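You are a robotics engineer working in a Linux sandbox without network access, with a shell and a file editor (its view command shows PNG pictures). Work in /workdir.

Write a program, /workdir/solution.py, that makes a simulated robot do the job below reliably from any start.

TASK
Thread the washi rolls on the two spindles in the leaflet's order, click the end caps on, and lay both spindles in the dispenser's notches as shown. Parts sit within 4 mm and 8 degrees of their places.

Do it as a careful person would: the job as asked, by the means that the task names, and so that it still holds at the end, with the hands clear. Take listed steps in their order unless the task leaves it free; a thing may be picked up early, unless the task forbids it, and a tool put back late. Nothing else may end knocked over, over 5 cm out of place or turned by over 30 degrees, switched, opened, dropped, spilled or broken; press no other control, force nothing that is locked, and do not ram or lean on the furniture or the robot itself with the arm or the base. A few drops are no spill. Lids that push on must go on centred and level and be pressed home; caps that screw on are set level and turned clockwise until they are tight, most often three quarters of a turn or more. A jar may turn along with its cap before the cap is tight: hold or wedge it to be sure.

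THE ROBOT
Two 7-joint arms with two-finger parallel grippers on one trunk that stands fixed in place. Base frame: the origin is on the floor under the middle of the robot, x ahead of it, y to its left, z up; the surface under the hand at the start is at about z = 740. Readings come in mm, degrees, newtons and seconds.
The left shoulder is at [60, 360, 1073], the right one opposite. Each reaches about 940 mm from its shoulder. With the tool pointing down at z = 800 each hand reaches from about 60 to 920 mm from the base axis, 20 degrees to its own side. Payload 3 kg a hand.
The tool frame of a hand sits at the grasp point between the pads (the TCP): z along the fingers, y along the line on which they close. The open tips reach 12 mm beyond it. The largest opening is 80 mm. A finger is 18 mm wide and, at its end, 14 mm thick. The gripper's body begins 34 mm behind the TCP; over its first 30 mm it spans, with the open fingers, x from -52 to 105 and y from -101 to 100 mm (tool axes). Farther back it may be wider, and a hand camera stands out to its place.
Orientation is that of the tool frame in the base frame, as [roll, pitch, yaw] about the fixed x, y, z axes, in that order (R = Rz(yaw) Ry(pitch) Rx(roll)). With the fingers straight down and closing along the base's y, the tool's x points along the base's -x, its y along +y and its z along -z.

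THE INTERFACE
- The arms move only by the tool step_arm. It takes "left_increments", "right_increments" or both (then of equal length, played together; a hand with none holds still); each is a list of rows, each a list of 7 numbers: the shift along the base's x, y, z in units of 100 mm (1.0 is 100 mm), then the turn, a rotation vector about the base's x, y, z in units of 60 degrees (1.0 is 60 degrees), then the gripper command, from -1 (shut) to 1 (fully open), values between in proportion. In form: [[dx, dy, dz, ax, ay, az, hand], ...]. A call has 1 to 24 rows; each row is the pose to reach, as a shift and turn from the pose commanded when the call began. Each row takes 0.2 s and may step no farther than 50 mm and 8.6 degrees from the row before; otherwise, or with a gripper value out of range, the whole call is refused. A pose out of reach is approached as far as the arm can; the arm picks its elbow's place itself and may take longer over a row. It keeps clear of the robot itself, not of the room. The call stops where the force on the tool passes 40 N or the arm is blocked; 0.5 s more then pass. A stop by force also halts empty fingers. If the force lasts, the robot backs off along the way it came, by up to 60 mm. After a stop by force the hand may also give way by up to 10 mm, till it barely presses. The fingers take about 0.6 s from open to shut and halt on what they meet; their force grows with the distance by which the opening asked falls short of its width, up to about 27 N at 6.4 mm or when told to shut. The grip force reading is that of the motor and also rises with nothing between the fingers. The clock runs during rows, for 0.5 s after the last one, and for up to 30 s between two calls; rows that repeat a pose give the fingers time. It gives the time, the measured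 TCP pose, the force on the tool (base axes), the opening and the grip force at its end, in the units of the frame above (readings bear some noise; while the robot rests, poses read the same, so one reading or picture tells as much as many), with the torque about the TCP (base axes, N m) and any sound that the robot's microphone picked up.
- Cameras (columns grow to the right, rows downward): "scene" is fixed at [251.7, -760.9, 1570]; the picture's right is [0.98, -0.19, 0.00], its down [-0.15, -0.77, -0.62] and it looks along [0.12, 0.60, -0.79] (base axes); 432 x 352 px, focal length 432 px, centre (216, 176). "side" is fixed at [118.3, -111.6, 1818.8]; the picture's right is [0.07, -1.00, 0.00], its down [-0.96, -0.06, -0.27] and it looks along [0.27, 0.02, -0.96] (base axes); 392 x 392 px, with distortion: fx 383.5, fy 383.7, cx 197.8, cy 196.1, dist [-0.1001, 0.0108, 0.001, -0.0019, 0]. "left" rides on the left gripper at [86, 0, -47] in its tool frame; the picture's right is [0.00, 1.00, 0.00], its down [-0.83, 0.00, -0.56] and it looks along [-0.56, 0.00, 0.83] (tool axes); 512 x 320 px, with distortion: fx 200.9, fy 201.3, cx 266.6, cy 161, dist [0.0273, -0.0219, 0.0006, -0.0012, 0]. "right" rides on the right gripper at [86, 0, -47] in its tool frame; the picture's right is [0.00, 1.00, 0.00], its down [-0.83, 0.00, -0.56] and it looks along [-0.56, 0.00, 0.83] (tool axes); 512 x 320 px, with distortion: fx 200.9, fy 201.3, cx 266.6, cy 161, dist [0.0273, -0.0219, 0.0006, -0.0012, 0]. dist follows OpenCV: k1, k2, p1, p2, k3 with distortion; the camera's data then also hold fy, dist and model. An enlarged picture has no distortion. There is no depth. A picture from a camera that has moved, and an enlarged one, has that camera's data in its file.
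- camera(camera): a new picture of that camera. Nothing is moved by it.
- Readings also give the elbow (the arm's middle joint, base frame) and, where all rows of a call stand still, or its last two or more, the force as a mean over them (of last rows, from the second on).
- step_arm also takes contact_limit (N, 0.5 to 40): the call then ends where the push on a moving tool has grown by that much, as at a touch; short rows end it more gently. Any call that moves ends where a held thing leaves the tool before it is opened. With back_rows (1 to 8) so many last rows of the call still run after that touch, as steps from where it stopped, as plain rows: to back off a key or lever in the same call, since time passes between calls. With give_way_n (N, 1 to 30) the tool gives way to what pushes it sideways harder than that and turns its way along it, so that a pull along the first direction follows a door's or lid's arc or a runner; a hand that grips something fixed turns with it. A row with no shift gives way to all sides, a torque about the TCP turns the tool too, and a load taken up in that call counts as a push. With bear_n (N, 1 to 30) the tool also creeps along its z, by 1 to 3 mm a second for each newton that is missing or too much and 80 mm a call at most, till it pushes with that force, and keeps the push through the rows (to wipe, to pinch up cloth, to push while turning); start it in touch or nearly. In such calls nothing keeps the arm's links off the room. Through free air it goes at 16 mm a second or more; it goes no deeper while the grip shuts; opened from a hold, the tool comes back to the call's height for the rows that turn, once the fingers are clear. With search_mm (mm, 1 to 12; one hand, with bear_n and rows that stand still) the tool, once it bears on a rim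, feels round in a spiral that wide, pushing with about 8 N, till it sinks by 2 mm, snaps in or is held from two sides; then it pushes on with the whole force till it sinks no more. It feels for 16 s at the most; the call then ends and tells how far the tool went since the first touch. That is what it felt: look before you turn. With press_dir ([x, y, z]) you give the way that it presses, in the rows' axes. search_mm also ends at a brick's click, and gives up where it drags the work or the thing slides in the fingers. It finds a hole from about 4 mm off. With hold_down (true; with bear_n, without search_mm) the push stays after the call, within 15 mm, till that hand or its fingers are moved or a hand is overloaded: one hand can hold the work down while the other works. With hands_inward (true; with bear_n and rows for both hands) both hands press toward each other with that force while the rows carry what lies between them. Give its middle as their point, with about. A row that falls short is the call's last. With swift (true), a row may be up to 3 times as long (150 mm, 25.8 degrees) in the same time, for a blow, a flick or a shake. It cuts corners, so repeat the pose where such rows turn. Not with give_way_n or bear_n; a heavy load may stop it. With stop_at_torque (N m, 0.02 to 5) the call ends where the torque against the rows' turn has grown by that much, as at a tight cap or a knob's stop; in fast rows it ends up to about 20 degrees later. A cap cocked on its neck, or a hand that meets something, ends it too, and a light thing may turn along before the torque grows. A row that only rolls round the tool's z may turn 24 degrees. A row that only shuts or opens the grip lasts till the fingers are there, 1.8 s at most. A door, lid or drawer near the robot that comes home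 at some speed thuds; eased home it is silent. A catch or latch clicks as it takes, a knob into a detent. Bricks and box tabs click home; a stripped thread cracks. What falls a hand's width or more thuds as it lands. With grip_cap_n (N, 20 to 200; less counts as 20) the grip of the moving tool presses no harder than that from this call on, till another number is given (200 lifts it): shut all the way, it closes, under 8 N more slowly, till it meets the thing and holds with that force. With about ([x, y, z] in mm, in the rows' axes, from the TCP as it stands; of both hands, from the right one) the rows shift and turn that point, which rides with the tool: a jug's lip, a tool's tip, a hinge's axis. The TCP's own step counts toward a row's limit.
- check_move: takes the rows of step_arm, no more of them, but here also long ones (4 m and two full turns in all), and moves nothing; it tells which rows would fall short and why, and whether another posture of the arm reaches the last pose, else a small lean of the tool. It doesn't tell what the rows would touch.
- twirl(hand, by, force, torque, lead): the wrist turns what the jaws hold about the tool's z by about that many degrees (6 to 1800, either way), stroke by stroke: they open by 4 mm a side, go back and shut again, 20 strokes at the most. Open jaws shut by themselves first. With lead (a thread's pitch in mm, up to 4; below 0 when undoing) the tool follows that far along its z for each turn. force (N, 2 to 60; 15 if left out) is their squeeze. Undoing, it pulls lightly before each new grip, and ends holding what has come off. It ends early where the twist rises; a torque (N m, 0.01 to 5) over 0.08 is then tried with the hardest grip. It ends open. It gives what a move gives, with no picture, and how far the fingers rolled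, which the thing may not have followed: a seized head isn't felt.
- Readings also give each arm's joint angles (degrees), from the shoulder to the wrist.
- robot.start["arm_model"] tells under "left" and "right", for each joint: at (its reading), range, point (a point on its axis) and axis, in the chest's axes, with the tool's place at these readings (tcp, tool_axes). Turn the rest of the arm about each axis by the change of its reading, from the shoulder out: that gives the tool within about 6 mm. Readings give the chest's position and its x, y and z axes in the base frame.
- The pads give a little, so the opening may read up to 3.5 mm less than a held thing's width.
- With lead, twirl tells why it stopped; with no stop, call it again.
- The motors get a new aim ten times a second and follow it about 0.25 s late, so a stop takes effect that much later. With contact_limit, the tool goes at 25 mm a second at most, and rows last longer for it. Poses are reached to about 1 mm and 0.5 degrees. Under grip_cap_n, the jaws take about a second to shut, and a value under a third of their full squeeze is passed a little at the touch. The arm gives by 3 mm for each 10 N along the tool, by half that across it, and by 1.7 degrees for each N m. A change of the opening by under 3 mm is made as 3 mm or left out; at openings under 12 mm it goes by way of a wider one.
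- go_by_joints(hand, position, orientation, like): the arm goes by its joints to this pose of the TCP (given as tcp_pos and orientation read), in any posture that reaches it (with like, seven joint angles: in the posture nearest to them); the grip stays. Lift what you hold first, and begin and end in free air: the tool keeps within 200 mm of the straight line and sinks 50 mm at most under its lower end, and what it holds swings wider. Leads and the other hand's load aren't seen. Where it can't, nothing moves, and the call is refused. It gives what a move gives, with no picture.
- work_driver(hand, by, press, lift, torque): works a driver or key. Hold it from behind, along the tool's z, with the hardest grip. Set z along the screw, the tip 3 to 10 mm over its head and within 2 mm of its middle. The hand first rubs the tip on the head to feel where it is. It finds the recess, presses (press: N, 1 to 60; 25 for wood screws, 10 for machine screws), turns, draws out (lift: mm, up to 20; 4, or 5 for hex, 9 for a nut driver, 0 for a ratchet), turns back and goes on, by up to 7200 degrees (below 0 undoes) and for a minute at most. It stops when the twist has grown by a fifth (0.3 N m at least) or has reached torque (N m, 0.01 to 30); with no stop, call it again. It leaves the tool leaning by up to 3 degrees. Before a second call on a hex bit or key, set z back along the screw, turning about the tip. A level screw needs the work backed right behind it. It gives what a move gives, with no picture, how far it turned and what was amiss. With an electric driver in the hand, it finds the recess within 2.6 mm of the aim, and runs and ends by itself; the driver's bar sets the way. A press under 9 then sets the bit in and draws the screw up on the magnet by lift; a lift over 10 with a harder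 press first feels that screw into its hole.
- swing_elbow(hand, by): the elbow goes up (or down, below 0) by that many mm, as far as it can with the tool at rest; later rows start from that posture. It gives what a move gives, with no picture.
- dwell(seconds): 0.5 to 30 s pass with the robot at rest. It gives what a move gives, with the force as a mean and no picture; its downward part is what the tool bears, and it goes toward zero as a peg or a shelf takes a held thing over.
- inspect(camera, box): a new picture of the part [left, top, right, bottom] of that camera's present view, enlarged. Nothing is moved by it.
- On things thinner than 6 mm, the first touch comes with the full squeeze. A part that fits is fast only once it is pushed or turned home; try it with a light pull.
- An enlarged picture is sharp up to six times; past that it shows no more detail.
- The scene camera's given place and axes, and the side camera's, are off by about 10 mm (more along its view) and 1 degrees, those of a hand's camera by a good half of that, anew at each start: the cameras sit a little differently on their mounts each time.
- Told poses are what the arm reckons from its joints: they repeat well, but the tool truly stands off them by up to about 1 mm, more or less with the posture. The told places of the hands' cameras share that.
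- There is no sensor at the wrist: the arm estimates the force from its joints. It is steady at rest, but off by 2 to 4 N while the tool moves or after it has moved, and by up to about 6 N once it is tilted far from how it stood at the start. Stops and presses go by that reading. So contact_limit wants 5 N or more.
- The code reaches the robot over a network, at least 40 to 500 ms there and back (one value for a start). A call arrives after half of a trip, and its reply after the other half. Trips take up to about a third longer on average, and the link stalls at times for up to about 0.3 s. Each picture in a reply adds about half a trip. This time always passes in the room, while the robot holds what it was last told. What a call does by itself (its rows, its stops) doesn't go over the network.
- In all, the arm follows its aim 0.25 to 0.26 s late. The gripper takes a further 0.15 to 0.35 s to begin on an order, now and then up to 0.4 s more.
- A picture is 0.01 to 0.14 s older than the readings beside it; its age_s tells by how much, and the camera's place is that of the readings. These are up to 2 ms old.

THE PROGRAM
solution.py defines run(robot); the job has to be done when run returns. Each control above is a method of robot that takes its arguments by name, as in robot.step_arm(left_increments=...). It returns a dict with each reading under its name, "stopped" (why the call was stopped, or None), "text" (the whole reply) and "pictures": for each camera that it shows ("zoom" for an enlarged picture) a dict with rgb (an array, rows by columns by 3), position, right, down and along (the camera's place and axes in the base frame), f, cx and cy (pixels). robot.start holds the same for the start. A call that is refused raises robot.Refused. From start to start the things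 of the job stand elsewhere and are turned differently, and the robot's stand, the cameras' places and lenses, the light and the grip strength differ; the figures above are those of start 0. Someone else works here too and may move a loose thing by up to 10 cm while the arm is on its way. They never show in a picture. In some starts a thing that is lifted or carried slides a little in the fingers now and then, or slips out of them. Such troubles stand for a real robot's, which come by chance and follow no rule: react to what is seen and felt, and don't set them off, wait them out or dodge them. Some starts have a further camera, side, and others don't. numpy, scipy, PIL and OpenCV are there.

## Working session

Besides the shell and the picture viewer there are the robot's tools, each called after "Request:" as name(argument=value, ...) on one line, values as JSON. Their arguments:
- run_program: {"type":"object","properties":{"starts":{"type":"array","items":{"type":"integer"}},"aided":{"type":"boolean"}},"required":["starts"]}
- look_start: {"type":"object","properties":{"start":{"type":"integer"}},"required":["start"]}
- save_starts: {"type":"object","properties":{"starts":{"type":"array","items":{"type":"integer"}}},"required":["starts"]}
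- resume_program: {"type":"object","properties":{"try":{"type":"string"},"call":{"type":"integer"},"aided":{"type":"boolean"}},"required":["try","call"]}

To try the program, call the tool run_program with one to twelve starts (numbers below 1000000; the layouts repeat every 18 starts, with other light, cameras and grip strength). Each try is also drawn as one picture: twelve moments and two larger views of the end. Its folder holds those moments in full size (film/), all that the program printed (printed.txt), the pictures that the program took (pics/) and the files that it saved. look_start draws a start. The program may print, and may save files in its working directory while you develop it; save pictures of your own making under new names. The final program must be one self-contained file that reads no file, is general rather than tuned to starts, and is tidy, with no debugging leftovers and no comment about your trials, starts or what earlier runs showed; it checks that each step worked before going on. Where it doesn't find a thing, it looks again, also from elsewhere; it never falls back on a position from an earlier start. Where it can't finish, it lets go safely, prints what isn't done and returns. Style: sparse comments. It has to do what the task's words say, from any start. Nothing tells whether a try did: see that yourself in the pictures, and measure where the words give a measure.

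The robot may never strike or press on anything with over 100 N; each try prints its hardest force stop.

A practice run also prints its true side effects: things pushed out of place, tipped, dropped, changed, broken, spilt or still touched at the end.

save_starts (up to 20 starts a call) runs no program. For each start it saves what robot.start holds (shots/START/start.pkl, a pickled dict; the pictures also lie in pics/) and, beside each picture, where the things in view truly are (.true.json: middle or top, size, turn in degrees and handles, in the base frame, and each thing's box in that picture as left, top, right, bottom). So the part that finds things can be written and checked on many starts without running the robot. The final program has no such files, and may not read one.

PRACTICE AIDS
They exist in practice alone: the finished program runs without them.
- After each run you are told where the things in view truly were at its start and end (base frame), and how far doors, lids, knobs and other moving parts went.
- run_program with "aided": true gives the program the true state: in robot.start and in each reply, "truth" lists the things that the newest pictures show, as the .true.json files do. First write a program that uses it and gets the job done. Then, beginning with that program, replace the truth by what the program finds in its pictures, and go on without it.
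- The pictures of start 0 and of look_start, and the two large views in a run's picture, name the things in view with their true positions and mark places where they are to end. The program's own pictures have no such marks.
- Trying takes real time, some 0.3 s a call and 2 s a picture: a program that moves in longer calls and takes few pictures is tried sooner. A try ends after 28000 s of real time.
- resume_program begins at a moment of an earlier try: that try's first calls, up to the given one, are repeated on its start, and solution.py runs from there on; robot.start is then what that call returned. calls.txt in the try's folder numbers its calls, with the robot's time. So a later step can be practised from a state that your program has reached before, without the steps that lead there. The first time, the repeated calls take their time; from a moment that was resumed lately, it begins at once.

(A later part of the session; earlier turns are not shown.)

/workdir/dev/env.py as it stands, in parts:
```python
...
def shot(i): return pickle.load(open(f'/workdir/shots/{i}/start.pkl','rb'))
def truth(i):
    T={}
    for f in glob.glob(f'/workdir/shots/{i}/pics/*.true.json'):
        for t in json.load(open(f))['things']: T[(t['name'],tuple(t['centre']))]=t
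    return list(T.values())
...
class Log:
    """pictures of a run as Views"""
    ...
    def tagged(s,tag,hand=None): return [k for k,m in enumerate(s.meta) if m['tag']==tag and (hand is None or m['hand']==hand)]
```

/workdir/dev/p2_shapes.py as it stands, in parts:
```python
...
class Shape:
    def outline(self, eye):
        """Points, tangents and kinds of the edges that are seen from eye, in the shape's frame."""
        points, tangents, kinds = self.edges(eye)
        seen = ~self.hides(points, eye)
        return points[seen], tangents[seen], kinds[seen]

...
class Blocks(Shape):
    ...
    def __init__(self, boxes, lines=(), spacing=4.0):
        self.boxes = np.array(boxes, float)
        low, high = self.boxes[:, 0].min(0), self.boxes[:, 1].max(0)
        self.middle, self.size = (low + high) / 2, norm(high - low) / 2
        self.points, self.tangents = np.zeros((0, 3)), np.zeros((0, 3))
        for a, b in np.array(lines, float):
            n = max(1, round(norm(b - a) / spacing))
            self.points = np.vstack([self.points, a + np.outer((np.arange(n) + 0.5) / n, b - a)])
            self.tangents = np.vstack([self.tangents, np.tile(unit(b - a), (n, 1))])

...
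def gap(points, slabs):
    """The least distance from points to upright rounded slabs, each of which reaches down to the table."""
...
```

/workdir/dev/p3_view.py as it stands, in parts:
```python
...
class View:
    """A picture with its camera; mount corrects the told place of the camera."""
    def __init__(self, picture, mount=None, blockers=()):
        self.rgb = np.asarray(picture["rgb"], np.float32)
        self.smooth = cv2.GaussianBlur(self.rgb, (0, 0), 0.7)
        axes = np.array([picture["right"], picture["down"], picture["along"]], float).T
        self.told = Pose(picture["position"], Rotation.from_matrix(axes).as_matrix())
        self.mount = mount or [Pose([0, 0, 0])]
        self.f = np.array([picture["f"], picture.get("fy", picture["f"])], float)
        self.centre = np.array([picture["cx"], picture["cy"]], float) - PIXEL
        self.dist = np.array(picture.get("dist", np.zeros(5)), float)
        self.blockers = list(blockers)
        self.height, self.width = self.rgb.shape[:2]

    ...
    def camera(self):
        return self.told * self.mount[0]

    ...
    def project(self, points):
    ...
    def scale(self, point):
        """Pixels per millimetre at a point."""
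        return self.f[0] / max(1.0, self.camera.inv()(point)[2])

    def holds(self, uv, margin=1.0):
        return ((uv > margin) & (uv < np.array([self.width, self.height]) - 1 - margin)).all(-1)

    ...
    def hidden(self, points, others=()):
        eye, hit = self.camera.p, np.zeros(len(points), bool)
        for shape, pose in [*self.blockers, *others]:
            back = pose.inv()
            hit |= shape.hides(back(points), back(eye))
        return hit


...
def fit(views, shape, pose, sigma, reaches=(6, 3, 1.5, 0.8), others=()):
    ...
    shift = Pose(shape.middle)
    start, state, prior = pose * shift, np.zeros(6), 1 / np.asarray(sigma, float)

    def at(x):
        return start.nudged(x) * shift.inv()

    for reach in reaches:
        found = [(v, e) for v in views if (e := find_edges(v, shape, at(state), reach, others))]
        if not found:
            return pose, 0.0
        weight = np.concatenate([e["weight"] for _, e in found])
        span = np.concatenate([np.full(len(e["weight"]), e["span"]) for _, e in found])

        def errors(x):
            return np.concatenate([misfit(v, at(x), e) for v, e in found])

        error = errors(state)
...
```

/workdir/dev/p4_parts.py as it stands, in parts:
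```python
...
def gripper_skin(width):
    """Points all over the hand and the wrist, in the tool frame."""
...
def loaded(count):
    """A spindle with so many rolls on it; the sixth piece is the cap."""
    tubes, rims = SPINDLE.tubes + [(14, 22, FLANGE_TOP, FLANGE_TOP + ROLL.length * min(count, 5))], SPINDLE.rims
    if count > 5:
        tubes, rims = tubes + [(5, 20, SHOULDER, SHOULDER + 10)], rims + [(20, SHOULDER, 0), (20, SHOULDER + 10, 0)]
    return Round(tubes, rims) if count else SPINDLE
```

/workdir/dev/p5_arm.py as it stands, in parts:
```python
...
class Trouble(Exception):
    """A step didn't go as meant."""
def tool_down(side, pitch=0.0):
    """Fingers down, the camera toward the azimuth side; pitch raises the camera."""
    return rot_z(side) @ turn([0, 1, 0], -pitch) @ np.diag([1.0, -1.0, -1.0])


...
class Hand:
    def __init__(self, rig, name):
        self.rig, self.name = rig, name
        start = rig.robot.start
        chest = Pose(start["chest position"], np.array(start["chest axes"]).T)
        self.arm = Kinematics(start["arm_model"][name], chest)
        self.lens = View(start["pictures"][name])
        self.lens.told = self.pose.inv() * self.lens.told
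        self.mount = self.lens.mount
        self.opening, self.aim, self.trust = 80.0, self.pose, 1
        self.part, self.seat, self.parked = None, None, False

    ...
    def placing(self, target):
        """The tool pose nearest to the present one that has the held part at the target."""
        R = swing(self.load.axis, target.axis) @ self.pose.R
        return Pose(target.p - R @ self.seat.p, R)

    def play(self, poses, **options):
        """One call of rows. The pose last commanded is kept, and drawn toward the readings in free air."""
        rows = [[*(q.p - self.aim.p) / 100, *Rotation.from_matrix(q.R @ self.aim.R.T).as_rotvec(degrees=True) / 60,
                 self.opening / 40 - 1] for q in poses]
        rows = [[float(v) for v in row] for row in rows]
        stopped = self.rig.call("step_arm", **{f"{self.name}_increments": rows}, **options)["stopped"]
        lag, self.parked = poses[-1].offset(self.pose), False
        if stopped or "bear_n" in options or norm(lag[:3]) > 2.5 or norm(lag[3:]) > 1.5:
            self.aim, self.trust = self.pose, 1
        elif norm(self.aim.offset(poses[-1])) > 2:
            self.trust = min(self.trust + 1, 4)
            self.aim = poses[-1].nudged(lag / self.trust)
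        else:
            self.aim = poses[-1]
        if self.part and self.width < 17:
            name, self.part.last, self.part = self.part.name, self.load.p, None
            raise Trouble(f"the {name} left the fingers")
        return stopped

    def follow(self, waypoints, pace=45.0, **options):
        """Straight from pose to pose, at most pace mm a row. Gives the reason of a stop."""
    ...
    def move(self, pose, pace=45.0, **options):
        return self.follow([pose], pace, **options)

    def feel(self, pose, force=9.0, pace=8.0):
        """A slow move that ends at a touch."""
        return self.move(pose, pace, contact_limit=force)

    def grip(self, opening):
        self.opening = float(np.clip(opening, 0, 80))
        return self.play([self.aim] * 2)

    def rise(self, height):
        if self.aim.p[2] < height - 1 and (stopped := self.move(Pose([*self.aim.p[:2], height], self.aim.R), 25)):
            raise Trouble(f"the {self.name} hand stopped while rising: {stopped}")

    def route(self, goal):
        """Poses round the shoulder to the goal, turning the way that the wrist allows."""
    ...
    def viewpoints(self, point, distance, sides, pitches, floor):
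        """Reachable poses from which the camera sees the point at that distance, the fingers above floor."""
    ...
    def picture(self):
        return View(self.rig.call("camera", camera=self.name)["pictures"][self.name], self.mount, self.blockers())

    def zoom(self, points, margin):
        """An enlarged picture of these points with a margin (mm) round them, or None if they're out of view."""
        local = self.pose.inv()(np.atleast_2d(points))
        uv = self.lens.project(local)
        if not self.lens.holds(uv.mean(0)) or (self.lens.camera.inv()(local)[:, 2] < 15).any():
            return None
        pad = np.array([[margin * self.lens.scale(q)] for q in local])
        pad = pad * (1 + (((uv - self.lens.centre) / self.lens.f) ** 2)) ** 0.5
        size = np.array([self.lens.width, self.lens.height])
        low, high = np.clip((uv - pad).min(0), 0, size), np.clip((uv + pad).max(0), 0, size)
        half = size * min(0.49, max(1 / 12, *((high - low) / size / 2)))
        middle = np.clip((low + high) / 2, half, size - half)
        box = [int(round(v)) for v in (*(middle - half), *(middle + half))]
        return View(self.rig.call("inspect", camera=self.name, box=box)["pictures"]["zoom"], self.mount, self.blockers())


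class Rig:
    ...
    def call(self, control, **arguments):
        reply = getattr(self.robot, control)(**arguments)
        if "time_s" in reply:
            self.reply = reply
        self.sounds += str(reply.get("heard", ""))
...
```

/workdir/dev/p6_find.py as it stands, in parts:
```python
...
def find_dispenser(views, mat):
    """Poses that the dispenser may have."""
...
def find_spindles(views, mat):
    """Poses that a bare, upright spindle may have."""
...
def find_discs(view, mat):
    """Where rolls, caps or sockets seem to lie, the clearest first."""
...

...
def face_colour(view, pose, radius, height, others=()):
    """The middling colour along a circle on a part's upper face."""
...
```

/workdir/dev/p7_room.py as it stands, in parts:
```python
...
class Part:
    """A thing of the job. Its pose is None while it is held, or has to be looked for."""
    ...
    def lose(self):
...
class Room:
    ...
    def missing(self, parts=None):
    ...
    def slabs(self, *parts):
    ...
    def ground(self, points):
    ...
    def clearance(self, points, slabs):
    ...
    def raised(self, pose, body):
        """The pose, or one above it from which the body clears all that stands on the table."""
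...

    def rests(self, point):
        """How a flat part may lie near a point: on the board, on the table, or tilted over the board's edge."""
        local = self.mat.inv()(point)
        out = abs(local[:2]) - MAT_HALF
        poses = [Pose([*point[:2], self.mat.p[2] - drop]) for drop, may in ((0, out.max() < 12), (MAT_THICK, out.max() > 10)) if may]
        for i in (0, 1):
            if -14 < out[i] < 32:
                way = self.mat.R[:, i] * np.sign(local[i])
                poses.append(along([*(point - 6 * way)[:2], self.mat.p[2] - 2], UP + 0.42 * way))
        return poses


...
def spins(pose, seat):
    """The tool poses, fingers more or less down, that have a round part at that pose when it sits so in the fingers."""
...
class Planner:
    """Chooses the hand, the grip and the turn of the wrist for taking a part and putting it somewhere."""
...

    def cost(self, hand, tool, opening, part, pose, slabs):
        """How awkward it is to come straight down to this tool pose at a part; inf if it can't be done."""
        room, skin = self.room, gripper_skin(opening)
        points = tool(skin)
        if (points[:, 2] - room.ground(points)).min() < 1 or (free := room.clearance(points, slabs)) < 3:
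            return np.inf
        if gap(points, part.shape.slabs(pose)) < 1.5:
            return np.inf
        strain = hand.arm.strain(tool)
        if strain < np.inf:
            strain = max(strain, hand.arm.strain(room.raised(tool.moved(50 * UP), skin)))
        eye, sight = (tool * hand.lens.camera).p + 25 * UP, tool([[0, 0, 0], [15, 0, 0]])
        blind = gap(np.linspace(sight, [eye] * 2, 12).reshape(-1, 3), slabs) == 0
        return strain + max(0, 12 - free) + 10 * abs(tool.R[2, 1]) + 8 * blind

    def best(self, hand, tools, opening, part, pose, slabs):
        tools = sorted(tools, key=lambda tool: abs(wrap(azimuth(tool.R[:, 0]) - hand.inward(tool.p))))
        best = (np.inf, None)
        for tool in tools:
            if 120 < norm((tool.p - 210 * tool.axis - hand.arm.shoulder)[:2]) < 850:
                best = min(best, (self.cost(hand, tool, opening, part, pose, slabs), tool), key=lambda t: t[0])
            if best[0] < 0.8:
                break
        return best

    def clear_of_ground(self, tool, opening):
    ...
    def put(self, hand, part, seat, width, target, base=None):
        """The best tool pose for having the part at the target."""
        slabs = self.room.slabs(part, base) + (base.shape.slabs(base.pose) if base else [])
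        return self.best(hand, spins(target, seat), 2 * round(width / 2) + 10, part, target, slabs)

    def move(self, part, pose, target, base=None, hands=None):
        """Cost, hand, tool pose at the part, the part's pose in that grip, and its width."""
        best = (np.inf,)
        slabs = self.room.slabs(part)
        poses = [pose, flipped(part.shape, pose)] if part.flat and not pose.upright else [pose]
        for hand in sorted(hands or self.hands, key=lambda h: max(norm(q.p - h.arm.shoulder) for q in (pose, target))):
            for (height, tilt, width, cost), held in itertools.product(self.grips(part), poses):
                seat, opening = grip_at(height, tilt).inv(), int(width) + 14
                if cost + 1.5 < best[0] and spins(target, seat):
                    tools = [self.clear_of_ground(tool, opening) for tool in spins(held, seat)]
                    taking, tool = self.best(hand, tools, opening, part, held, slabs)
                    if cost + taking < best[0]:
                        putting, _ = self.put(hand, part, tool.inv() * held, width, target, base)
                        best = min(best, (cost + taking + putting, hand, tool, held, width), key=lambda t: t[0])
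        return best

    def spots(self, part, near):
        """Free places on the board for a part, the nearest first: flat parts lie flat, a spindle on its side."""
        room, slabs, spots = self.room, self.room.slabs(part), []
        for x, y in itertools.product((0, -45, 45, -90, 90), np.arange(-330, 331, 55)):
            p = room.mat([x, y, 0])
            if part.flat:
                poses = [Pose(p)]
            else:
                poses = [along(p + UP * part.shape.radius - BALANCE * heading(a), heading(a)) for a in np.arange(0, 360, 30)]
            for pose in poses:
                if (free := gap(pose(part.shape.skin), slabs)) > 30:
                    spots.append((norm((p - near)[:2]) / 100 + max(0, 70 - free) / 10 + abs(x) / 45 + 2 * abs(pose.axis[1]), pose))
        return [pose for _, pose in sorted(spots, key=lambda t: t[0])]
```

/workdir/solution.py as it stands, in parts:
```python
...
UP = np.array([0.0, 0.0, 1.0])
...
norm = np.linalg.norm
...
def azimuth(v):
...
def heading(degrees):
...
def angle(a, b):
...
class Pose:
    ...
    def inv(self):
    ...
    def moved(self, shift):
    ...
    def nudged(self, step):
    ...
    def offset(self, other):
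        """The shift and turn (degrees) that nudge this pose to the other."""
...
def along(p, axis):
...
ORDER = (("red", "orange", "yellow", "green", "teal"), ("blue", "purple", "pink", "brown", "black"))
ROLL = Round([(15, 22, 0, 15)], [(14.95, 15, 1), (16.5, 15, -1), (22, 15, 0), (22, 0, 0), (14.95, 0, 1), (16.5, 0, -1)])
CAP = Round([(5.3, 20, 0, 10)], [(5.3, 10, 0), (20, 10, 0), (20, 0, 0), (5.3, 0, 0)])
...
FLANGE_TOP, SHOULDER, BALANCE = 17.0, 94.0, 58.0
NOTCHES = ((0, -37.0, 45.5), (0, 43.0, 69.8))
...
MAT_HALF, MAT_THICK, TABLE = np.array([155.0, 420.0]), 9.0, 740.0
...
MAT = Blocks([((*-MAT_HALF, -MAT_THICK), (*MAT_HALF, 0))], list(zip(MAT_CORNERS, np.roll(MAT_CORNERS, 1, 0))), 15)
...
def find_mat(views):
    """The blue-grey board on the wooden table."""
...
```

```bash
cd /workdir && python3 - <<'EOF'
p='dev/p7_room.py'; s=open(p).read()
s=s.replace('''    def cost(self, hand, tool, opening, part, pose, slabs):
        """How awkward it is to come straight down to this tool pose at a part; inf if it can't be done."""
        room, skin = self.room, gripper_skin(opening)
        points = tool(skin)
        if (points[:, 2] - room.ground(points)).min() < 1 or (free := room.clearance(points, slabs)) < 3:
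            return np.inf
        if gap(points, part.shape.slabs(pose)) < 1.5:
            return np.inf
''','''    def cost(self, hand, tool, opening, work, slabs):
        """How awkward it is to come straight down to this tool pose; work and slabs are what it deals with and all else."""
        room, skin = self.room, gripper_skin(opening)
        points = tool(skin)
        if (points[:, 2] - room.ground(points)).min() < 1 or gap(points, work) < 2 or (free := room.clearance(points, slabs)) < 3:
            return np.inf
''')
s=s.replace('''    def best(self, hand, tools, opening, part, pose, slabs):''','''    def best(self, hand, tools, opening, work, slabs):''')
s=s.replace("self.cost(hand, tool, opening, part, pose, slabs)","self.cost(hand, tool, opening, work, slabs)")
s=s.replace('''        slabs = self.room.slabs(part, base) + (base.shape.slabs(base.pose) if base else [])
        return self.best(hand, spins(target, seat), 2 * round(width / 2) + 10, part, target, slabs)
''','''        work = part.shape.slabs(target) + (base.shape.slabs(base.pose) if base else [])
        return self.best(hand, spins(target, seat), width + 10, work, self.room.slabs(part, base))
''')
s=s.replace("self.best(hand, tools, opening, part, held, slabs)","self.best(hand, tools, opening, part.shape.slabs(held), slabs)")
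s=s.replace("int(width) + 14","width + 14")
s=s.replace('''    def spots(self, part, near):''','''    def press(self, spindle):
        """The hand and tool pose with the fingertips 6 mm over a spindle's cap, either side of its pin."""
        best, over = (np.inf,), spindle.pose * Pose(UP * (SHOULDER + CAP.length + 7))
        for tilt, hand in itertools.product(self.TILTS[:5], self.hands):
            R = tool_down(0, tilt)
            tips = Pose(-R @ [-9 * np.sign(tilt), 0, 12], R)
            cost, tool = self.best(hand, spins(over, tips.inv()), 16, [], self.room.slabs(spindle))
            best = min(best, (cost + abs(tilt) / 3 - 2 * (not hand.parked), hand, tool), key=lambda t: t[0])
            if best[0] < 2:
                break
        return best

    def spots(self, part, near):''')
open(p,'w').write(s)

p='dev/p5_arm.py'; s=open(p).read()
s=s.replace("self.part and self.width < 17","self.part and self.width < 6")
s=s.replace("self.part, self.seat, self.parked = None, None, False","self.part, self.seat, self.span, self.parked = None, None, 0, False")
s=s.replace('''        local = self.pose.inv()(np.atleast_2d(points))
        uv = self.lens.project(local)
        if not self.lens.holds(uv.mean(0)) or (self.lens.camera.inv()(local)[:, 2] < 15).any():
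            return None
''','''        local = self.pose.inv()(np.atleast_2d(points))
        local = local[self.lens.camera.inv()(local)[:, 2] > 15]
        uv = self.lens.project(local)
        if not self.lens.holds(uv).any():
            return None
''')
open(p,'w').write(s)

p='dev/p2_shapes.py'; s=open(p).read()
s=s.replace('''        self.points, self.tangents = np.zeros((0, 3)), np.zeros((0, 3))
''','''        self.skin = np.array(list(itertools.product(*zip(low, high))))
        self.points, self.tangents = np.zeros((0, 3)), np.zeros((0, 3))
''')
open(p,'w').write(s)

p='dev/p3_view.py'; s=open(p).read()
s+='''

def best_fit(views, shape, poses, reaches, others=(), sigma=None, enough=1.0):
    """The best of the fits from several poses. Unless sigma is given, what stands level is kept nearly so."""
    best = (None, 0.0)
    for pose in poses:
        free = sigma or ((6, 6, 1, 1.2, 1.2, 5) if angle(pose.axis, UP) < 4 else (6, 6, 3, 7, 7, 7))
        best = max(best, fit(views, shape, pose, free, reaches, others), key=lambda t: t[1])
        if best[1] > enough:
            break
    return best


def absent(view, shape, pose, others):
    """Whether the picture clearly shows that the thing isn't there."""
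    points = pose(shape.outline(pose.inv()(view.camera.p))[0])
    if view.scale(pose.p) < 0.6 or np.mean(view.holds(view.project(points), 8) & ~view.hidden(points, others)) < 0.8:
        return False
    return fit([view], shape, pose, (2, 2, 1, 2, 2, 2), (3, 1.5), others)[1] < 0.3
'''
s=s.replace("Pose([0, 0, 0])","Pose()")
open(p,'w').write(s)
EOF
cat > dev/p8_job.py <<'EOF'


# ---------------------------------------------------------------- looking round

class Scout:
    """Moves the hands through the free air over the table, and finds the parts with their cameras."""
    LOOKOUTS = (((0, 200, 0), (-40, 330, 0), (70, 90, 0), (-70, 40, 0)),
                ((90, 320, -45), (-130, 220, 45), (120, 170, 50), (20, 40, -55), (-60, 420, 20), (-190, 90, 0)))

    def __init__(self, robot):
        self.rig = Rig(robot)
        self.hands = self.rig.hands
        mat, score = find_mat([View(robot.start["pictures"][name]) for name in ("scene", "left", "right")])
        self.room, self.sure = Room(mat), score > 0.25

    def cross(self, hand, goal):
        body = hand.body()
        hand.rise(self.room.raised(hand.aim, body).p[2])
        path = [self.room.raised(pose, body) for pose in hand.route(self.room.raised(goal, body))]
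        if stopped := hand.follow(path[1:]):
            raise Trouble(f"the {hand.name} hand stopped on its way: {stopped}")

    def side(self, hand):
        return np.sign(hand.arm.shoulder[1])

    def park(self, hand):
        if not hand.parked:
            self.cross(hand, Pose([430, self.room.mat.p[1] + 400 * self.side(hand), 1130], tool_down(180)))
            hand.parked = True

    def fly(self, hand, goal):
        """To a pose, or as near above it as is clear of everything, with the other hand out of the way."""
        self.park(self.hands[hand is self.hands[0]])
        self.cross(hand, goal)

    def visit(self, hand, point, distance, sides, pitches=(30, 20, 10, 0, -10)):
        """Takes the camera to where it sees the point, if it can get there."""
        for pose in hand.viewpoints(point, distance, sides, pitches, self.room.mat.p[2] + 150):
            if self.room.clearance(pose(hand.body()), []) > 20:
                self.fly(hand, pose)
                return True
        return False

    def lookouts(self, hands):
        return [(hand, self.room.mat([x, y * self.side(hand), 0]), 180 + lean * self.side(hand))
                for places in self.LOOKOUTS for hand in hands for x, y, lean in places]

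    def find_board(self):
        views = []
        for hand, y in itertools.product(self.hands, (300, 100)):
            self.cross(hand, Pose([560, y * self.side(hand), 1150], tool_down(180, 20)))
            views.append(hand.picture())
            self.cross(hand, Pose([450, 350 * self.side(hand), 1150], tool_down(180)))
        self.room.mat, score = find_mat(views + [View(self.rig.call("camera", camera="scene")["pictures"]["scene"])])
        if score < 0.2:
            raise Trouble("the board wasn't found")

    def calibrate(self, hand):
        """Finds how the camera sits on the hand, by looking at one roll from many sides."""
        mat = self.room.mat
        for _, point, side in self.lookouts([hand]):
            if not self.visit(hand, point, 330, [side]):
                continue
            discs = [p for score, p in find_discs(hand.picture(), mat) if score > 0.5]
            for p in sorted(discs, key=lambda p: norm(p - point) + 300 * (abs(mat.inv()(p)[:2]) > MAT_HALF - 25).any())[:5]:
                views = [hand.zoom(p, 45)]
                roll, score = fit(views, ROLL, Pose(p), (10, 10, 10, 4, 4, 1), (8, 5, 3, 1.5, 0.8)) if views[0] else (None, 0)
                if score > 0.55:
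                    inward = hand.inward(p)
                    for turned, pitch, distance in ((95, 30, 200), (95, -10, 300), (40, 10, 200), (-40, -10, 200), (-95, 30, 300), (-95, 0, 200)):
                        pitches = sorted((30, 20, 10, 0, -10), key=lambda other: abs(other - pitch))
                        if self.visit(hand, p, distance, [inward + turned, inward + 0.6 * turned], pitches):
                            views.append(hand.zoom(p + 8 * UP, 45))
                    roll, error = calibrate(hand.mount, [view for view in views if view], roll)
                    if error < 0.8:
                        return roll
                    break
        raise Trouble(f"the {hand.name} camera couldn't be calibrated")

    def review(self, hand, *spared):
        """Takes a wide picture and forgets the place of whatever is no longer there."""
        view, room = hand.picture(), self.room
        load = [(hand.part.shape, hand.load)] if hand.part else []
        for part in room.parts:
            if part.pose and part.name != "socket" and part not in spared:
                if absent(view, part.shape, part.pose, room.others(part) + load):
                    part.lose()
        return view

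    def identify(self, hand, point):
        """Zooms in on something round and notes which part it is."""
        room, reaches = self.room, (8, 5, 3, 1.5, 0.8)
        view, others = hand.zoom(point + 8 * UP, 42), room.others()
        if not view:
            return
        pose, score = best_fit([view], ROLL, room.rests(point), reaches, others)
        if score > 0.5:
            misfits = tape_misfits(view, pose, others)
            kind = [room.rolls[min(misfits, key=misfits.get)]]
        else:
            blue = face_colour(view, Pose(point), 12, 11)[2] / np.median(view.rgb[..., 2])
            kind = room.caps if blue > 1.15 else room.sockets if blue < 0.75 else []
            pose, score = best_fit([view], kind[0].shape, room.rests(point), reaches, others) if kind else (None, 0)
        kind = [part for part in kind if part in room.parts and (part.pose is None or part.name != "socket")]
        if kind and score > 0.5:
            min(kind, key=lambda part: norm(part.pose.p - point) if part.pose else 0).pose = pose

    def find_wood(self, views):
        room, reaches = self.room, (12, 8, 5, 3, 1.5)

        def settle(part, poses, reaches):
            near = sorted(views, key=lambda view: -view.scale(poses[0].p) * view.holds(view.project(poses[0].p), 20))[:4]
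            pose, score = best_fit(near, part.shape, poses, reaches, room.others(), enough=0.6)
            if score > 0.45:
                part.pose = pose

        if room.dispenser.pose is None:
            settle(room.dispenser, find_dispenser(views, room.mat), reaches)
        if room.missing(room.spindles):
            for pose in find_spindles(views, room.mat):
                lost = [part for part in room.missing(room.spindles) if not part.count]
                if lost and gap(pose([UP * 30]), room.slabs()) > 10:
                    settle(lost[0], [pose], reaches[2:])

    def search(self):
        """Looks from place after place until every part's pose is known."""
        room, views = self.room, []
        lookouts = self.lookouts(self.hands)
        if lasts := [part.last for part in room.missing() if part.last is not None]:
            lookouts.sort(key=lambda t: norm((t[1] - lasts[0])[:2]) + 0.2 * norm(t[0].arm.shoulder - lasts[0]))
        for hand, point, side in lookouts:
            if not room.missing():
                break
            if not self.visit(hand, point, 330, [side]):
                continue
            views.append(self.review(hand))
            for _, p in find_discs(views[-1], room.mat):
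                known = gap(p[None] + 5 * UP, room.slabs()) < 5 or views[-1].hidden(p[None] + 13 * UP, room.others())[0]
                if not known and room.mat.inv()(p)[0] < MAT_HALF[0] + 70:
                    self.identify(hand, p)
            if len(views) >= 3:
                self.find_wood(views)
        if room.missing():
            raise Trouble("not found: " + ", ".join(part.name for part in room.missing()))
        return views

    def survey(self):
        if not self.sure:
            self.find_board()
        room = self.room
        room.mat.p[2] = np.mean([self.calibrate(hand).p[2] for hand in self.hands[::-1]])
        views = []
        for hand, point, side in self.lookouts(self.hands[:1])[:2]:
            if self.visit(hand, point, 330, [side]):
                views.append(hand.picture())
        room.mat = fit(views, MAT, room.mat, (20, 20, 0.01, 0.01, 0.01, 2), (30, 20, 10, 5, 2))[0]
        room.mat = fit(self.search(), MAT, room.mat, (5, 5, 0.01, 0.01, 0.01, 1), (10, 5, 2))[0]

    def measure(self, hand, part):
        """Takes a part's pose anew from close by."""
        others = self.room.others(part) + ([(hand.part.shape, hand.load)] if hand.part else [])
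        view = hand.zoom(part.pose(part.shape.skin), 10)
        starts = [part.pose] + [part.pose.moved(7 * heading(a)) for a in (0, 90, 180, 270)]
        pose, score = best_fit([view], part.shape, starts, (4, 2, 1, 0.8), others, enough=0.5) if view else (None, 0)
        if score < 0.35:
            part.lose()
            raise Trouble(f"the {part.name} isn't where it was")
        part.pose = pose
        return view

    def measure_load(self, hand):
        """Takes the pose of the held part in the fingers anew."""
        load, R = hand.load, hand.pose.R
        view = hand.zoom(load(hand.part.shape.skin), 12)
        grasp = Pose(hand.pose.p)
        starts = [grasp.nudged(np.r_[R @ [x, 0, z], tilt * R[:, 1]]) * grasp.inv() * load
                  for tilt in (0, 15, -15) for x, z in ((0, 0), (0, 6), (6, 0), (-6, 0), (0, -6))]
        pose, score = best_fit([view], hand.part.shape, starts, (4, 2, 1, 0.8), self.room.others(), (4, 4, 4, 7, 7, 7), 0.55)
        if score < 0.35:
            raise Trouble(f"the {hand.part.name} can't be made out in the fingers")
        hand.seat = hand.pose.inv() * pose


# ---------------------------------------------------------------- the job

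class Job(Scout):
    def __init__(self, robot):
        super().__init__(robot)
        self.planner = Planner(self.room, self.hands)

    def lower(self, hand, pose):
        if stopped := hand.feel(pose):
            raise Trouble(f"the {hand.name} hand met something on its way down: {stopped}")

    def take(self, part, plan):
        _, hand, tool, held, width = plan
        part.pose, seat, hand.opening = held, tool.inv() * held, width + 14.0
        self.fly(hand, tool.moved(40 * UP))
        self.review(hand, part)
        if self.room.missing():
            raise Trouble("something has been moved")
        for height in (22, 0):
            view = self.measure(hand, part)
            tool = self.planner.clear_of_ground(part.pose * seat.inv(), width + 14)
            if self.room.clearance(tool(hand.body()), self.room.slabs(part)) < 1:
                raise Trouble(f"there is no room at the {part.name}")
            if part.shape is ROLL and part.pose.upright:
                misfits = tape_misfits(view, part.pose, self.room.others(part))
                if self.room.rolls[min(misfits, key=misfits.get)] is not part:
                    part.lose()
                    raise Trouble(f"this isn't the {part.name}")
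            self.lower(hand, tool.moved(height * UP))
        hand.grip(0)
        pose = part.pose
        part.lose()
        if not width - 5 < hand.width < width + 3:
            raise Trouble(f"the fingers missed the {part.name}")
        hand.part, hand.seat, hand.span = part, hand.pose.inv() * pose, width
        hand.move(hand.aim.moved(20 * UP), 10)

    def release(self, hand):
        part, pose = hand.part, hand.load
        hand.part, part.pose = None, pose
        hand.grip(hand.span + 10)
        hand.move(hand.aim.moved(20 * UP), 10)
        hand.rise(self.room.raised(hand.aim, hand.body()).p[2])

    def set_down(self, hand, spot):
        part = hand.part
        tool = self.planner.put(hand, part, hand.seat, hand.span, spot)[1]
        if tool is None:
            raise Trouble(f"the {part.name} can't be set down there")
        self.fly(hand, tool)
        self.measure_load(hand)
        self.lower(hand, hand.placing(spot.moved(12 * UP)))
        hand.feel(hand.placing(spot.moved(-3 * UP)), 6, 3)
        self.release(hand)

    def shift(self, part, target, base, worth):
        """Puts a part on a free spot from which it is easier to bring to the target than worth tells."""
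        best = (worth, None, None)
        for tried, spot in enumerate(self.planner.spots(part, (part.pose.p + target.p) / 2)[:60]):
            if (plan := self.planner.move(part, part.pose, spot))[0] < best[0]:
                best = min(best, (plan[0] + self.planner.move(part, spot, target, base)[0], plan, spot), key=lambda t: t[0])
            if best[1] and best[0] < 6 + tried:
                break
        if best[1]:
            self.take(part, best[1])
            self.set_down(best[1][1], best[2])

    def fetch(self, part, target, base):
        """Picks a part up in a grip that suits the target, by way of a stop on the board if there is no good one."""
        plan = self.planner.move(part, part.pose, target, base)
        if plan[0] > 25:
            self.shift(part, target, base, min(plan[0] - 8, 80))
            plan = self.planner.move(part, part.pose, target, base)
        if plan[0] == np.inf:
            raise Trouble(f"the {part.name} is out of reach")
        self.take(part, plan)
        return plan[1]

    def insert(self, part, base, place, entry, slack):
        """Brings a part to a place in the base's frame, straight down from entry (mm) above it, and lets go."""
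        hand = self.fetch(part, base.pose * place, base)
        tool = self.planner.put(hand, part, hand.seat, hand.span, base.pose * place, base)[1]
        if tool is None:
            raise Trouble(f"the {part.name} is badly held")
        self.fly(hand, tool.moved((entry + 12) * UP))
        for _ in range(4):
            for _ in range(2):
                self.measure_load(hand)
                self.measure(hand, base)
                self.lower(hand, hand.placing((base.pose * place).moved(entry * UP)))
            target = base.pose * place
            hand.feel(hand.placing(target.moved(-1.5 * UP)), 7, 4)
            self.measure_load(hand)
            if hand.load.p[2] - target.p[2] < slack:
                self.release(hand)
                return hand
            hand.move(hand.placing(target.moved(entry * UP)), 8)
        raise Trouble(f"the {part.name} didn't go in")

    def confirm(self, hand, shape, pose, others, slack):
        """Where a part is seen near a pose, from here or from elsewhere; None if it isn't."""
        middle = pose(shape.middle)
        for turned in (None, 70, -70):
            if turned is None or self.visit(hand, middle, 190, [hand.inward(middle) + turned * k for k in (1, 0.5)], (0, 10, -10, 20)):
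                if view := hand.zoom(pose(shape.skin), 14):
                    seen, score = fit([view], shape, pose, (2, 2, 2, 2, 2, 2), (3, 2, 1, 0.8), others)
                    if score > 0.4 and norm(seen(shape.middle) - middle) < slack:
                        return seen
        return None

    def clear_sockets(self):
        """Moves aside what couldn't be gripped once the spindles stand in the sockets."""
        room, standins = self.room, [Part("stand-in", loaded(5)) for _ in ORDER]
        for standin, socket in zip(standins, room.sockets):
            standin.pose = socket.pose
        for part in [*room.rolls.values(), *room.caps]:
            if min(norm(part.pose.p - socket.pose.p) for socket in room.sockets) < 130:
                room.parts += standins
                cost = self.planner.move(part, part.pose, part.pose)[0]
                del room.parts[-len(standins):]
                if cost > 24:
                    self.shift(part, part.pose, None, 80)

    def stand(self, spindle):
        socket = spindle.home
        if spindle.pose.upright and norm(spindle.pose.p - socket.pose.p) < 4:
            return
        hand = self.insert(spindle, socket, Pose(), 15, 3)
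        spindle.pose = self.confirm(hand, spindle.shape, socket.pose, self.room.others(spindle), 3)
        if spindle.pose is None:
            raise Trouble("the spindle doesn't stand in its socket")

    def add(self, spindle, part):
        self.room.parts.remove(part)
        spindle.count += 1
        spindle.shape = loaded(spindle.count)

    def thread(self, spindle, roll):
        self.stand(spindle)
        rest = FLANGE_TOP + ROLL.length * spindle.count
        height = max(77, rest + 3)
        hand = self.insert(roll, spindle, Pose(UP * height), 121 - height, 4)
        roll.lose()
        if not self.confirm(hand, ROLL, spindle.pose * Pose(UP * rest), self.room.others(), 3.5):
            raise Trouble(f"the {roll.name} isn't seen on its spindle")
        self.add(spindle, roll)

    def cap(self, spindle):
        room = self.room
        if spindle.count < 6:
            self.stand(spindle)
            cap = min((cap for cap in room.caps if cap in room.parts), key=lambda cap: norm(cap.pose.p - spindle.pose.p))
            self.rig.sounds = ""
            hand = self.insert(cap, spindle, Pose(UP * SHOULDER), 26, 5)
            cap.lose()
            if not self.confirm(hand, CAP, spindle.pose * Pose(UP * SHOULDER), [(loaded(5), spindle.pose)], 5):
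                raise Trouble("the cap isn't seen on its spindle")
            self.add(spindle, cap)
        for force in (26, 34, 38):
            if "snap" in self.rig.sounds:
                return
            _, hand, tool = self.planner.press(spindle)
            hand.opening, grip = 16.0, spindle.pose.inv() * tool
            self.fly(hand, tool)
            self.measure(hand, spindle)
            self.lower(hand, spindle.pose * grip)
            hand.feel((spindle.pose * grip).moved(-24 * UP), force, 2)
            hand.move(spindle.pose * grip, 8)
        if "snap" not in self.rig.sounds:
            raise Trouble("the cap didn't click")

    def lay(self, spindle, notch):
        dispenser, place = self.room.dispenser, along(np.array(notch) - [BALANCE, 0, 0], [1, 0, 0])
        hand = self.insert(spindle, dispenser, place, 37, 3)
        self.measure(hand, dispenser)
        if not (seen := self.confirm(hand, spindle.shape, dispenser.pose * place, self.room.others(spindle), 3.5)):
            spindle.lose()
            raise Trouble("the spindle isn't seen in its notches")
        spindle.pose = seen

    def let_go(self):
        """Empties both hands and lifts them clear."""
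        for hand in self.hands:
            if hand.part:
                part = hand.part
                for spot in self.planner.spots(part, hand.pose.p)[:40]:
                    if hand.part and self.planner.put(hand, part, hand.seat, hand.span, spot)[0] < 25:
                        self.set_down(hand, spot)
            if not hand.parked:
                hand.grip(max(hand.opening, hand.width + 10))
                hand.rise(self.room.raised(hand.aim, hand.body()).p[2])

    def attempt(self, step, *arguments):
        for tries_left in range(5, -1, -1):
            try:
                self.let_go()
                self.search()
                return step(*arguments)
            except Trouble as trouble:
                print(trouble)
                if not tries_left:
                    raise

    def steps(self):
        room = self.room
        middle = np.mean([room.rolls[colour].pose.p for colour in ORDER[0]], 0)
        sockets = sorted(room.sockets, key=lambda socket: norm(socket.pose.p - middle))
        spindles = sorted(room.spindles, key=lambda spindle: (spindle.pose.p - sockets[0].pose.p) @ (sockets[1].pose.p - sockets[0].pose.p))
        steps = [("clearing the sockets", self.clear_sockets)]
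        for spindle, socket in zip(spindles, sockets):
            spindle.home = socket
            steps.append(("standing a spindle in its socket", self.stand, spindle))
        for spindle, colours in zip(spindles, ORDER):
            steps += [(f"threading the {colour} roll", self.thread, spindle, room.rolls[colour]) for colour in colours]
            steps.append((f"the cap after the {colours[-1]} roll", self.cap, spindle))
        for spindle, notch, row in zip(spindles, NOTCHES, ("front", "back")):
            steps.append((f"laying the {row} spindle", self.lay, spindle, notch))
        return steps


def run(robot):
    job, steps = Job(robot), [("the whole job",)]
    try:
        job.survey()
        steps = job.steps()
        while steps:
            job.attempt(*steps[0][1:])
            steps.pop(0)
    except (Trouble, robot.Refused) as trouble:
        print(f"Stopped: {trouble}. Not done: {'; '.join(step[0] for step in steps)}.")
    try:
        job.let_go()
        for hand in job.hands:
            job.park(hand)
    except (Trouble, robot.Refused) as trouble:
        print(f"The hands couldn't be parked: {trouble}")
EOF
cat > dev/dbg.py <<'EOF'

import pickle, traceback, sys, time as _time, builtins
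np.set_printoptions(precision=1, suppress=True, linewidth=200)
LOG = []
TAG = ['']
_OUT = []
def log(*a):
    _OUT.append(' '.join(str(x) for x in a))
def print(*a):
    log('!!', *a); builtins.print(*[str(x)[:150] for x in a])
_call = Rig.call
def _logged(self, control, **a):
    r = _call(self, control, **a)
    self.n = getattr(self, 'n', 0) + 1
    if 'time_s' in r:
        h = a.get('hand') or ('left' if 'left_increments' in a else 'right')
        extra = {k: v for k, v in r.items() if not k.startswith(('left', 'right', 'chest', 'stop')) and k not in ('text', 'pictures', 'time_s', 'truth')}
        log(f"   #{self.n} {h[0]} t{r['time_s']:.0f} {r[h+'_tcp_pos']} {[round(v) for v in r[h+'_orientation']]} Fz{r[h+'_force'][2]} w{r[h+'_grip_width']} J{[int(j) for j in r[h+'_joint angles']]}", (r['stopped'] or '')[:130], extra or '')
    elif control in ('camera', 'inspect'):
        h = next((x for x in self.hands if x.name == a['camera']), None)
        if h:
            LOG.append(dict(tag=TAG[0], hand=h.name, n=self.n, pose=(h.pose.p, h.pose.R), width=h.width, mount=(h.mount[0].p, h.mount[0].R), zoom=control == 'inspect', truth=r.get('truth'), fits=[]))
        else:
            LOG.append(dict(tag='fixed', n=self.n, fits=[]))
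    return r
Rig.call = _logged
def _name(shape):
    for k in ('ROLL', 'CAP', 'SOCKET', 'SPINDLE', 'DISPENSER', 'MAT'):
        if globals()[k] is shape: return k
    return next((f'L{n}' for n in range(7) if loaded(n) is shape), '?')
_fit = fit
def fit(views, shape, pose, *a, **k):
    q, s = _fit(views, shape, pose, *a, **k)
    if LOG: LOG[-1]['fits'].append((_name(shape), q.p, q.R, s, pose.p, pose.R))
    if TAG[0] != 'review' or s < .4:
        log(f"      fit {TAG[0]} pic{len(LOG)-1} {_name(shape)} {q.p} ax{q.axis*57.3} d{q.p-pose.p} s={s:.2f}")
    return q, s
def _trace(cls, name, show=lambda a, r: '', tag=False, pre=True):
    f = getattr(cls, name)
    def g(self, *a, **k):
        old = TAG[0]; t = _time.process_time()
        if tag: TAG[0] = name
        if pre: log('>', name, *[x.name for x in a if hasattr(x, 'name')])
        try:
            r = f(self, *a, **k)
        finally:
            TAG[0] = old
        if s := show(a, r): log('  <', name, s, f'cpu{_time.process_time()-t:.1f}')
        return r
    setattr(cls, name, g)
for _n in ('thread', 'cap', 'lay', 'stand', 'take', 'set_down', 'shift', 'release', 'clear_sockets'): _trace(Job, _n)
for _n in ('review', 'identify', 'find_wood', 'measure', 'measure_load'): _trace(Scout, _n, tag=True, pre=False)
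_trace(Job, 'confirm', tag=True, pre=False)
_trace(Scout, 'calibrate', lambda a, r: f'{r.p} {Pose().offset(a[0].mount[0])}', tag=True)
_trace(Planner, 'move', lambda a, r: f'{a[0].name} cost {r[0]:.1f}' + (f' {r[1].name} side {azimuth(r[2].R[:,0]):.0f} pitch {np.degrees(np.arcsin(r[2].R[2,0])):.0f}' if len(r) > 1 else ''), pre=False)
_tm = tape_misfits
def tape_misfits(view, pose, others=()):
    m = _tm(view, pose, others); o = sorted(m, key=m.get)
    tape, core = (face_colour(view, pose, r, 15, others) for r in (19.3, 15.75))
    log(f'      tape {TAG[0]} {o[0]} {m[o[0]]:.2f} {o[1]} {m[o[1]]:.2f} tape{tape} core{core} at{pose.p}')
    return m
_lose = Part.lose
def _l(self):
    if TAG[0] == 'review': print('review lost', self.name, self.pose.p, f'pic{len(LOG)-1}')
    _lose(self)
Part.lose = _l
_run = run
def run(robot):
    t = _time.time(); c = _time.process_time()
    try:
        _run(robot)
    except Exception:
        log(traceback.format_exc()); builtins.print(traceback.format_exc()[-600:])
    pickle.dump(LOG, open('views.pkl', 'wb'))
    open('log.txt', 'w').write('\n'.join(_OUT) + '\n')
    builtins.print('wall', round(_time.time() - t), 'cpu', round(_time.process_time() - c), 'pics', len(LOG))
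EOF
cat > build.sh <<'EOF'
#!/bin/bash
# usage: build.sh [extra files...]
cd /workdir/dev
cat p[0-9]_*.py "$@" > ../solution.py
python3 -m py_compile ../solution.py
EOF
./build.sh dbg.py; python3 -m pyflakes solution.py 2>&1 | head
cat > dev/t_plan.py <<'EOF'
exec(open('/workdir/dev/env.py').read())
import time
class R: pass
M=pickle.load(open('/workdir/dev/mounts.pkl','rb'))
for run,st in(('006_start0',0),('006_start4',4)):
    r=R(); r.start=shot(st); job=Job(r); room=job.room; L=Log(run)
    V=[L.view(k,[Pose(*M[run,L.meta[k]['hand']])]) for k in L.tagged('survey')]
    room.mat=fit(V,MAT,room.mat,(20,20,.1,.01,.01,2),(30,20,10,5,2))[0]
    for n in (3,4,8):
        for p in room.parts: p.pose=None
        t=time.time(); job.find_wood(V[:n]); print(n,[(p.name,p.pose.p,round(azimuth(p.pose.R[:,0]))) for p in room.parts if p.pose],time.time()-t)
    caps=iter(room.caps)
    for t in truth(st):
        if 'roll' in t['name']: room.rolls[t['name'].split()[0]].pose=room.rests(np.array(t['centre']))[-bool(t['tilt'])]
        if 'cap' in t['name']: next(caps).pose=Pose([*t['centre'][:2],749])
    for s,y in zip(room.sockets,(114,-114)): s.pose=Pose(room.mat([-46,y,0]))
    def show(part,pose,target,base):
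        t=time.time(); r=job.planner.move(part,pose,target,base); print(part.name,round(r[0],1),*( (r[1].name,round(azimuth(r[2].R[:,0])),round(np.degrees(np.arcsin(r[2].R[2,0])))) if len(r)>1 else ()),'%.1fs'%(time.time()-t),end='; ')
    sp=sorted(room.spindles,key=lambda s:-s.pose.p[1])
    for s,k in zip(sp,room.sockets): show(s,s.pose,k.pose,k); s.pose=k.pose
    for s,cols in zip(sp,ORDER):
        for c in cols: show(room.rolls[c],room.rolls[c].pose,s.pose*Pose(UP*77),s); job.add(s,room.rolls[c])
        c=min((c for c in room.caps if c in room.parts),key=lambda c:norm(c.pose.p-s.pose.p)); show(c,c.pose,s.pose*Pose(UP*94),s); job.add(s,c)
        print('press',job.planner.press(s)[0])
    for s,n in zip(sp,NOTCHES):
        tg=room.dispenser.pose*along(np.array(n)-[58,0,0],[1,0,0])
        show(s,s.pose,tg,room.dispenser); print()
        for spot in job.planner.spots(s,(s.pose.p+tg.p)/2)[:5]:
            print(room.mat.inv()(spot(UP*58))[:2],round(azimuth(spot.axis)),end=' '); show(s,s.pose,spot,None); show(s,spot,tg,room.dispenser); print()
        s.pose=tg
EOF
python3 dev/t_plan.py
```

```text
python3.13: No module named pyflakes
3 [('spindle', array([470.12, 222.04, 747.88]), 0), ('dispenser', array([511.12, -86.32, 747.13]), 77)] 8.178895235061646
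4 [('spindle', array([470.28, 221.87, 747.78]), 0), ('dispenser', array([511.29, -86.56, 746.96]), 77)] 10.371686697006226
8 [('spindle', array([ 517.59, -401.73,  749.08]), 0), ('spindle', array([470.28, 221.87, 747.78]), 0), ('dispenser', array([511.3 , -86.57, 746.95]), 77)] 2.883190631866455
spindle 0.6 left 160 0 0.0s; spindle 1.4 right 170 10 0.2s; red roll 0.5 left 50 0 0.1s; orange roll 0.4 right 150 0 0.0s; yellow roll 0.1 left 170 0 0.0s; green roll 0.0 right -120 0 1.6s; teal roll 0.5 left 150 0 0.0s; cap 0.0 right -120 0 0.7s; press -1.9840622179137204
blue roll 0.0 left 120 0 0.9s; purple roll 1.4 right -120 10 0.2s; pink roll 2.0 right 170 10 0.2s; brown roll 6.0 right -180 3 0.7s; black roll 1.4 right 160 10 0.4s; cap 2.3 left 110 0 1.8s; press -1.9896671353565685
spindle inf 1.2s; 
[  0. 220.] 180 spindle 9.8 right -10 -45 1.3s; spindle 1.9 right 0 0 0.1s; 
[  0. 220.] 0 spindle 4.5 left 40 -45 1.1s; spindle 0.5 right 180 0 0.0s; 
[  0. 275.] 0 spindle 4.5 left 40 -45 1.1s; spindle 0.5 right 180 0 0.0s; 
[  0. 275.] 180 spindle 8.8 right -10 -53 1.1s; spindle 1.5 right 0 0 0.1s; 
[   0. -275.] 0 spindle 4.7 right -10 -45 1.1s; spindle 1.5 right 180 10 0.0s; 
spindle inf 0.9s; 
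[   0. -220.] 180 spindle 6.0 left 0 -45 0.9s; spindle 2.3 left 180 0 0.1s; 
[   0. -220.] 0 spindle 5.3 right -50 -45 0.9s; spindle 1.5 right 180 10 0.0s; 
[   0. -275.] 0 spindle 5.3 right -50 -45 1.0s; spindle 1.4 right 180 10 0.0s; 
[   0. -275.] 180 spindle 6.9 left 0 -45 1.0s; spindle 7.7 right 180 20 0.2s; 
[   0. -220.] 30 spindle 6.7 right -50 -53 1.0s; spindle 1.5 right -150 10 0.1s; 
3 [('spindle', array([662.61, 164.26, 749.58]), 0), ('spindle', array([ 836.25, -181.97,  748.79]), 0), ('dispenser', array([777.01, -65.87, 748.94]), -179)] 2.5992095470428467
4 [('spindle', array([662.64, 164.3 , 749.38]), 0), ('spindle', array([ 836.32, -182.16,  748.56]), 0), ('dispenser', array([777.05, -65.85, 748.92]), -179)] 3.3909459114074707
8 [('spindle', array([662.52, 164.09, 749.41]), 0), ('spindle', array([ 836.71, -182.65,  748.97]), 0), ('dispenser', array([777.44, -66.48, 748.45]), -180)] 3.8081021308898926
spindle 0.1 left 160 0 0.0s; spindle 2.7 right -130 -10 0.6s; red roll 4.3 left 110 -10 1.2s; orange roll 0.5 left 180 -23 0.7s; yellow roll 1.8 left -160 -10 0.5s; green roll 2.3 left 170 -10 0.5s; teal roll 0.0 left 180 0 0.0s; cap 0.0 left 180 0 0.0s; press -1.9822699139995135
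blue roll 10.2 right 80 10 1.8s; purple roll 2.1 right -130 0 0.9s; pink roll 0.0 right 180 0 0.0s; brown roll 0.3 right -110 0 0.1s; black roll 0.7 right 170 0 0.0s; cap 3.0 right 180 -10 0.4s; press -1.990120547365595
spindle inf 0.9s; 
[ -0. 220.] 180 spindle 5.5 right -80 -45 0.9s; spindle 5.6 left 180 -10 0.2s; 
[ -0. 220.] 0 spindle inf 0.9s; spindle 9.5 left 180 10 0.1s; 
[ -0. 275.] 0 spindle inf 0.9s; spindle 9.4 left 180 10 0.1s; 
[ -0. 275.] 180 spindle 7.3 right -80 -45 0.9s; spindle 6.2 left 180 -10 0.1s; 
[ 45. 220.] 0 spindle inf 0.9s; spindle 9.5 left 180 10 0.1s; 
spindle inf 0.7s; 
[  -0. -220.] 180 spindle inf 0.7s; spindle 0.8 right 180 0 0.0s; 
[  -0. -220.] 0 spindle inf 0.7s; spindle 6.6 right 180 0 0.1s; 
[  -0. -275.] 0 spindle inf 0.7s; spindle 6.6 right 180 0 0.1s; 
[  -0. -275.] 180 spindle inf 0.7s; spindle 0.7 right 180 0 0.0s; 
[  45. -220.] 0 spindle inf 0.6s; spindle 6.6 right 180 0 0.1s; 
```

```bash
cd /workdir && python3 - <<'EOF'
p='dev/p7_room.py'; s=open(p).read()
s=s.replace('''    def rests(self, point):''','''    def berth(self, side):
        """Where the hand of that side (1 left, -1 right) waits."""
        return Pose([430, self.mat.p[1] + 445 * side - 15, 1130], tool_down(180))

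    def rests(self, point):''')
s=s.replace('''            if 120 < norm((tool.p - 210 * tool.axis - hand.arm.shoulder)[:2]) < 850:
''','''            wrist = tool.p - 210 * tool.axis
            if 120 < norm((wrist - hand.arm.shoulder)[:2]) < 850 and norm((wrist - self.room.berth(-hand.side).p)[:2]) > 270:
''')
s=s.replace("return strain + max(0, 12 - free) + 10 * abs(tool.R[2, 1]) + 8 * blind","""across = max(0, -hand.side * room.mat.inv()(tool.p)[1] - 130) / 25
        return strain + max(0, 12 - free) + 10 * abs(tool.R[2, 1]) + 8 * blind + across""")
open(p,'w').write(s)
p='dev/p8_job.py'; s=open(p).read()
s=s.replace('''    def side(self, hand):
        return np.sign(hand.arm.shoulder[1])

''','').replace("self.side(hand)","hand.side").replace("Pose([430, self.room.mat.p[1] + 400 * hand.side, 1130], tool_down(180))","self.room.berth(hand.side)")
open(p,'w').write(s)
p='dev/p5_arm.py'; s=open(p).read()
s=s.replace("        self.lens = View(start","        self.side = np.sign(self.arm.shoulder[1])\n        self.lens = View(start")
open(p,'w').write(s)
EOF
./build.sh dbg.py; grep -n "side" solution.py | grep "hand.side" | head
```

```text
927:        across = max(0, -hand.side * room.mat.inv()(tool.p)[1] - 130) / 25
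935:            if 120 < norm((wrist - hand.arm.shoulder)[:2]) < 850 and norm((wrist - self.room.berth(-hand.side).p)[:2]) > 270:
1015:            self.cross(hand, self.room.berth(hand.side))
1032:        return [(hand, self.room.mat([x, y * hand.side, 0]), 180 + lean * hand.side)
1038:            self.cross(hand, Pose([560, y * hand.side, 1150], tool_down(180, 20)))
1040:            self.cross(hand, Pose([450, 350 * hand.side, 1150], tool_down(180)))
```

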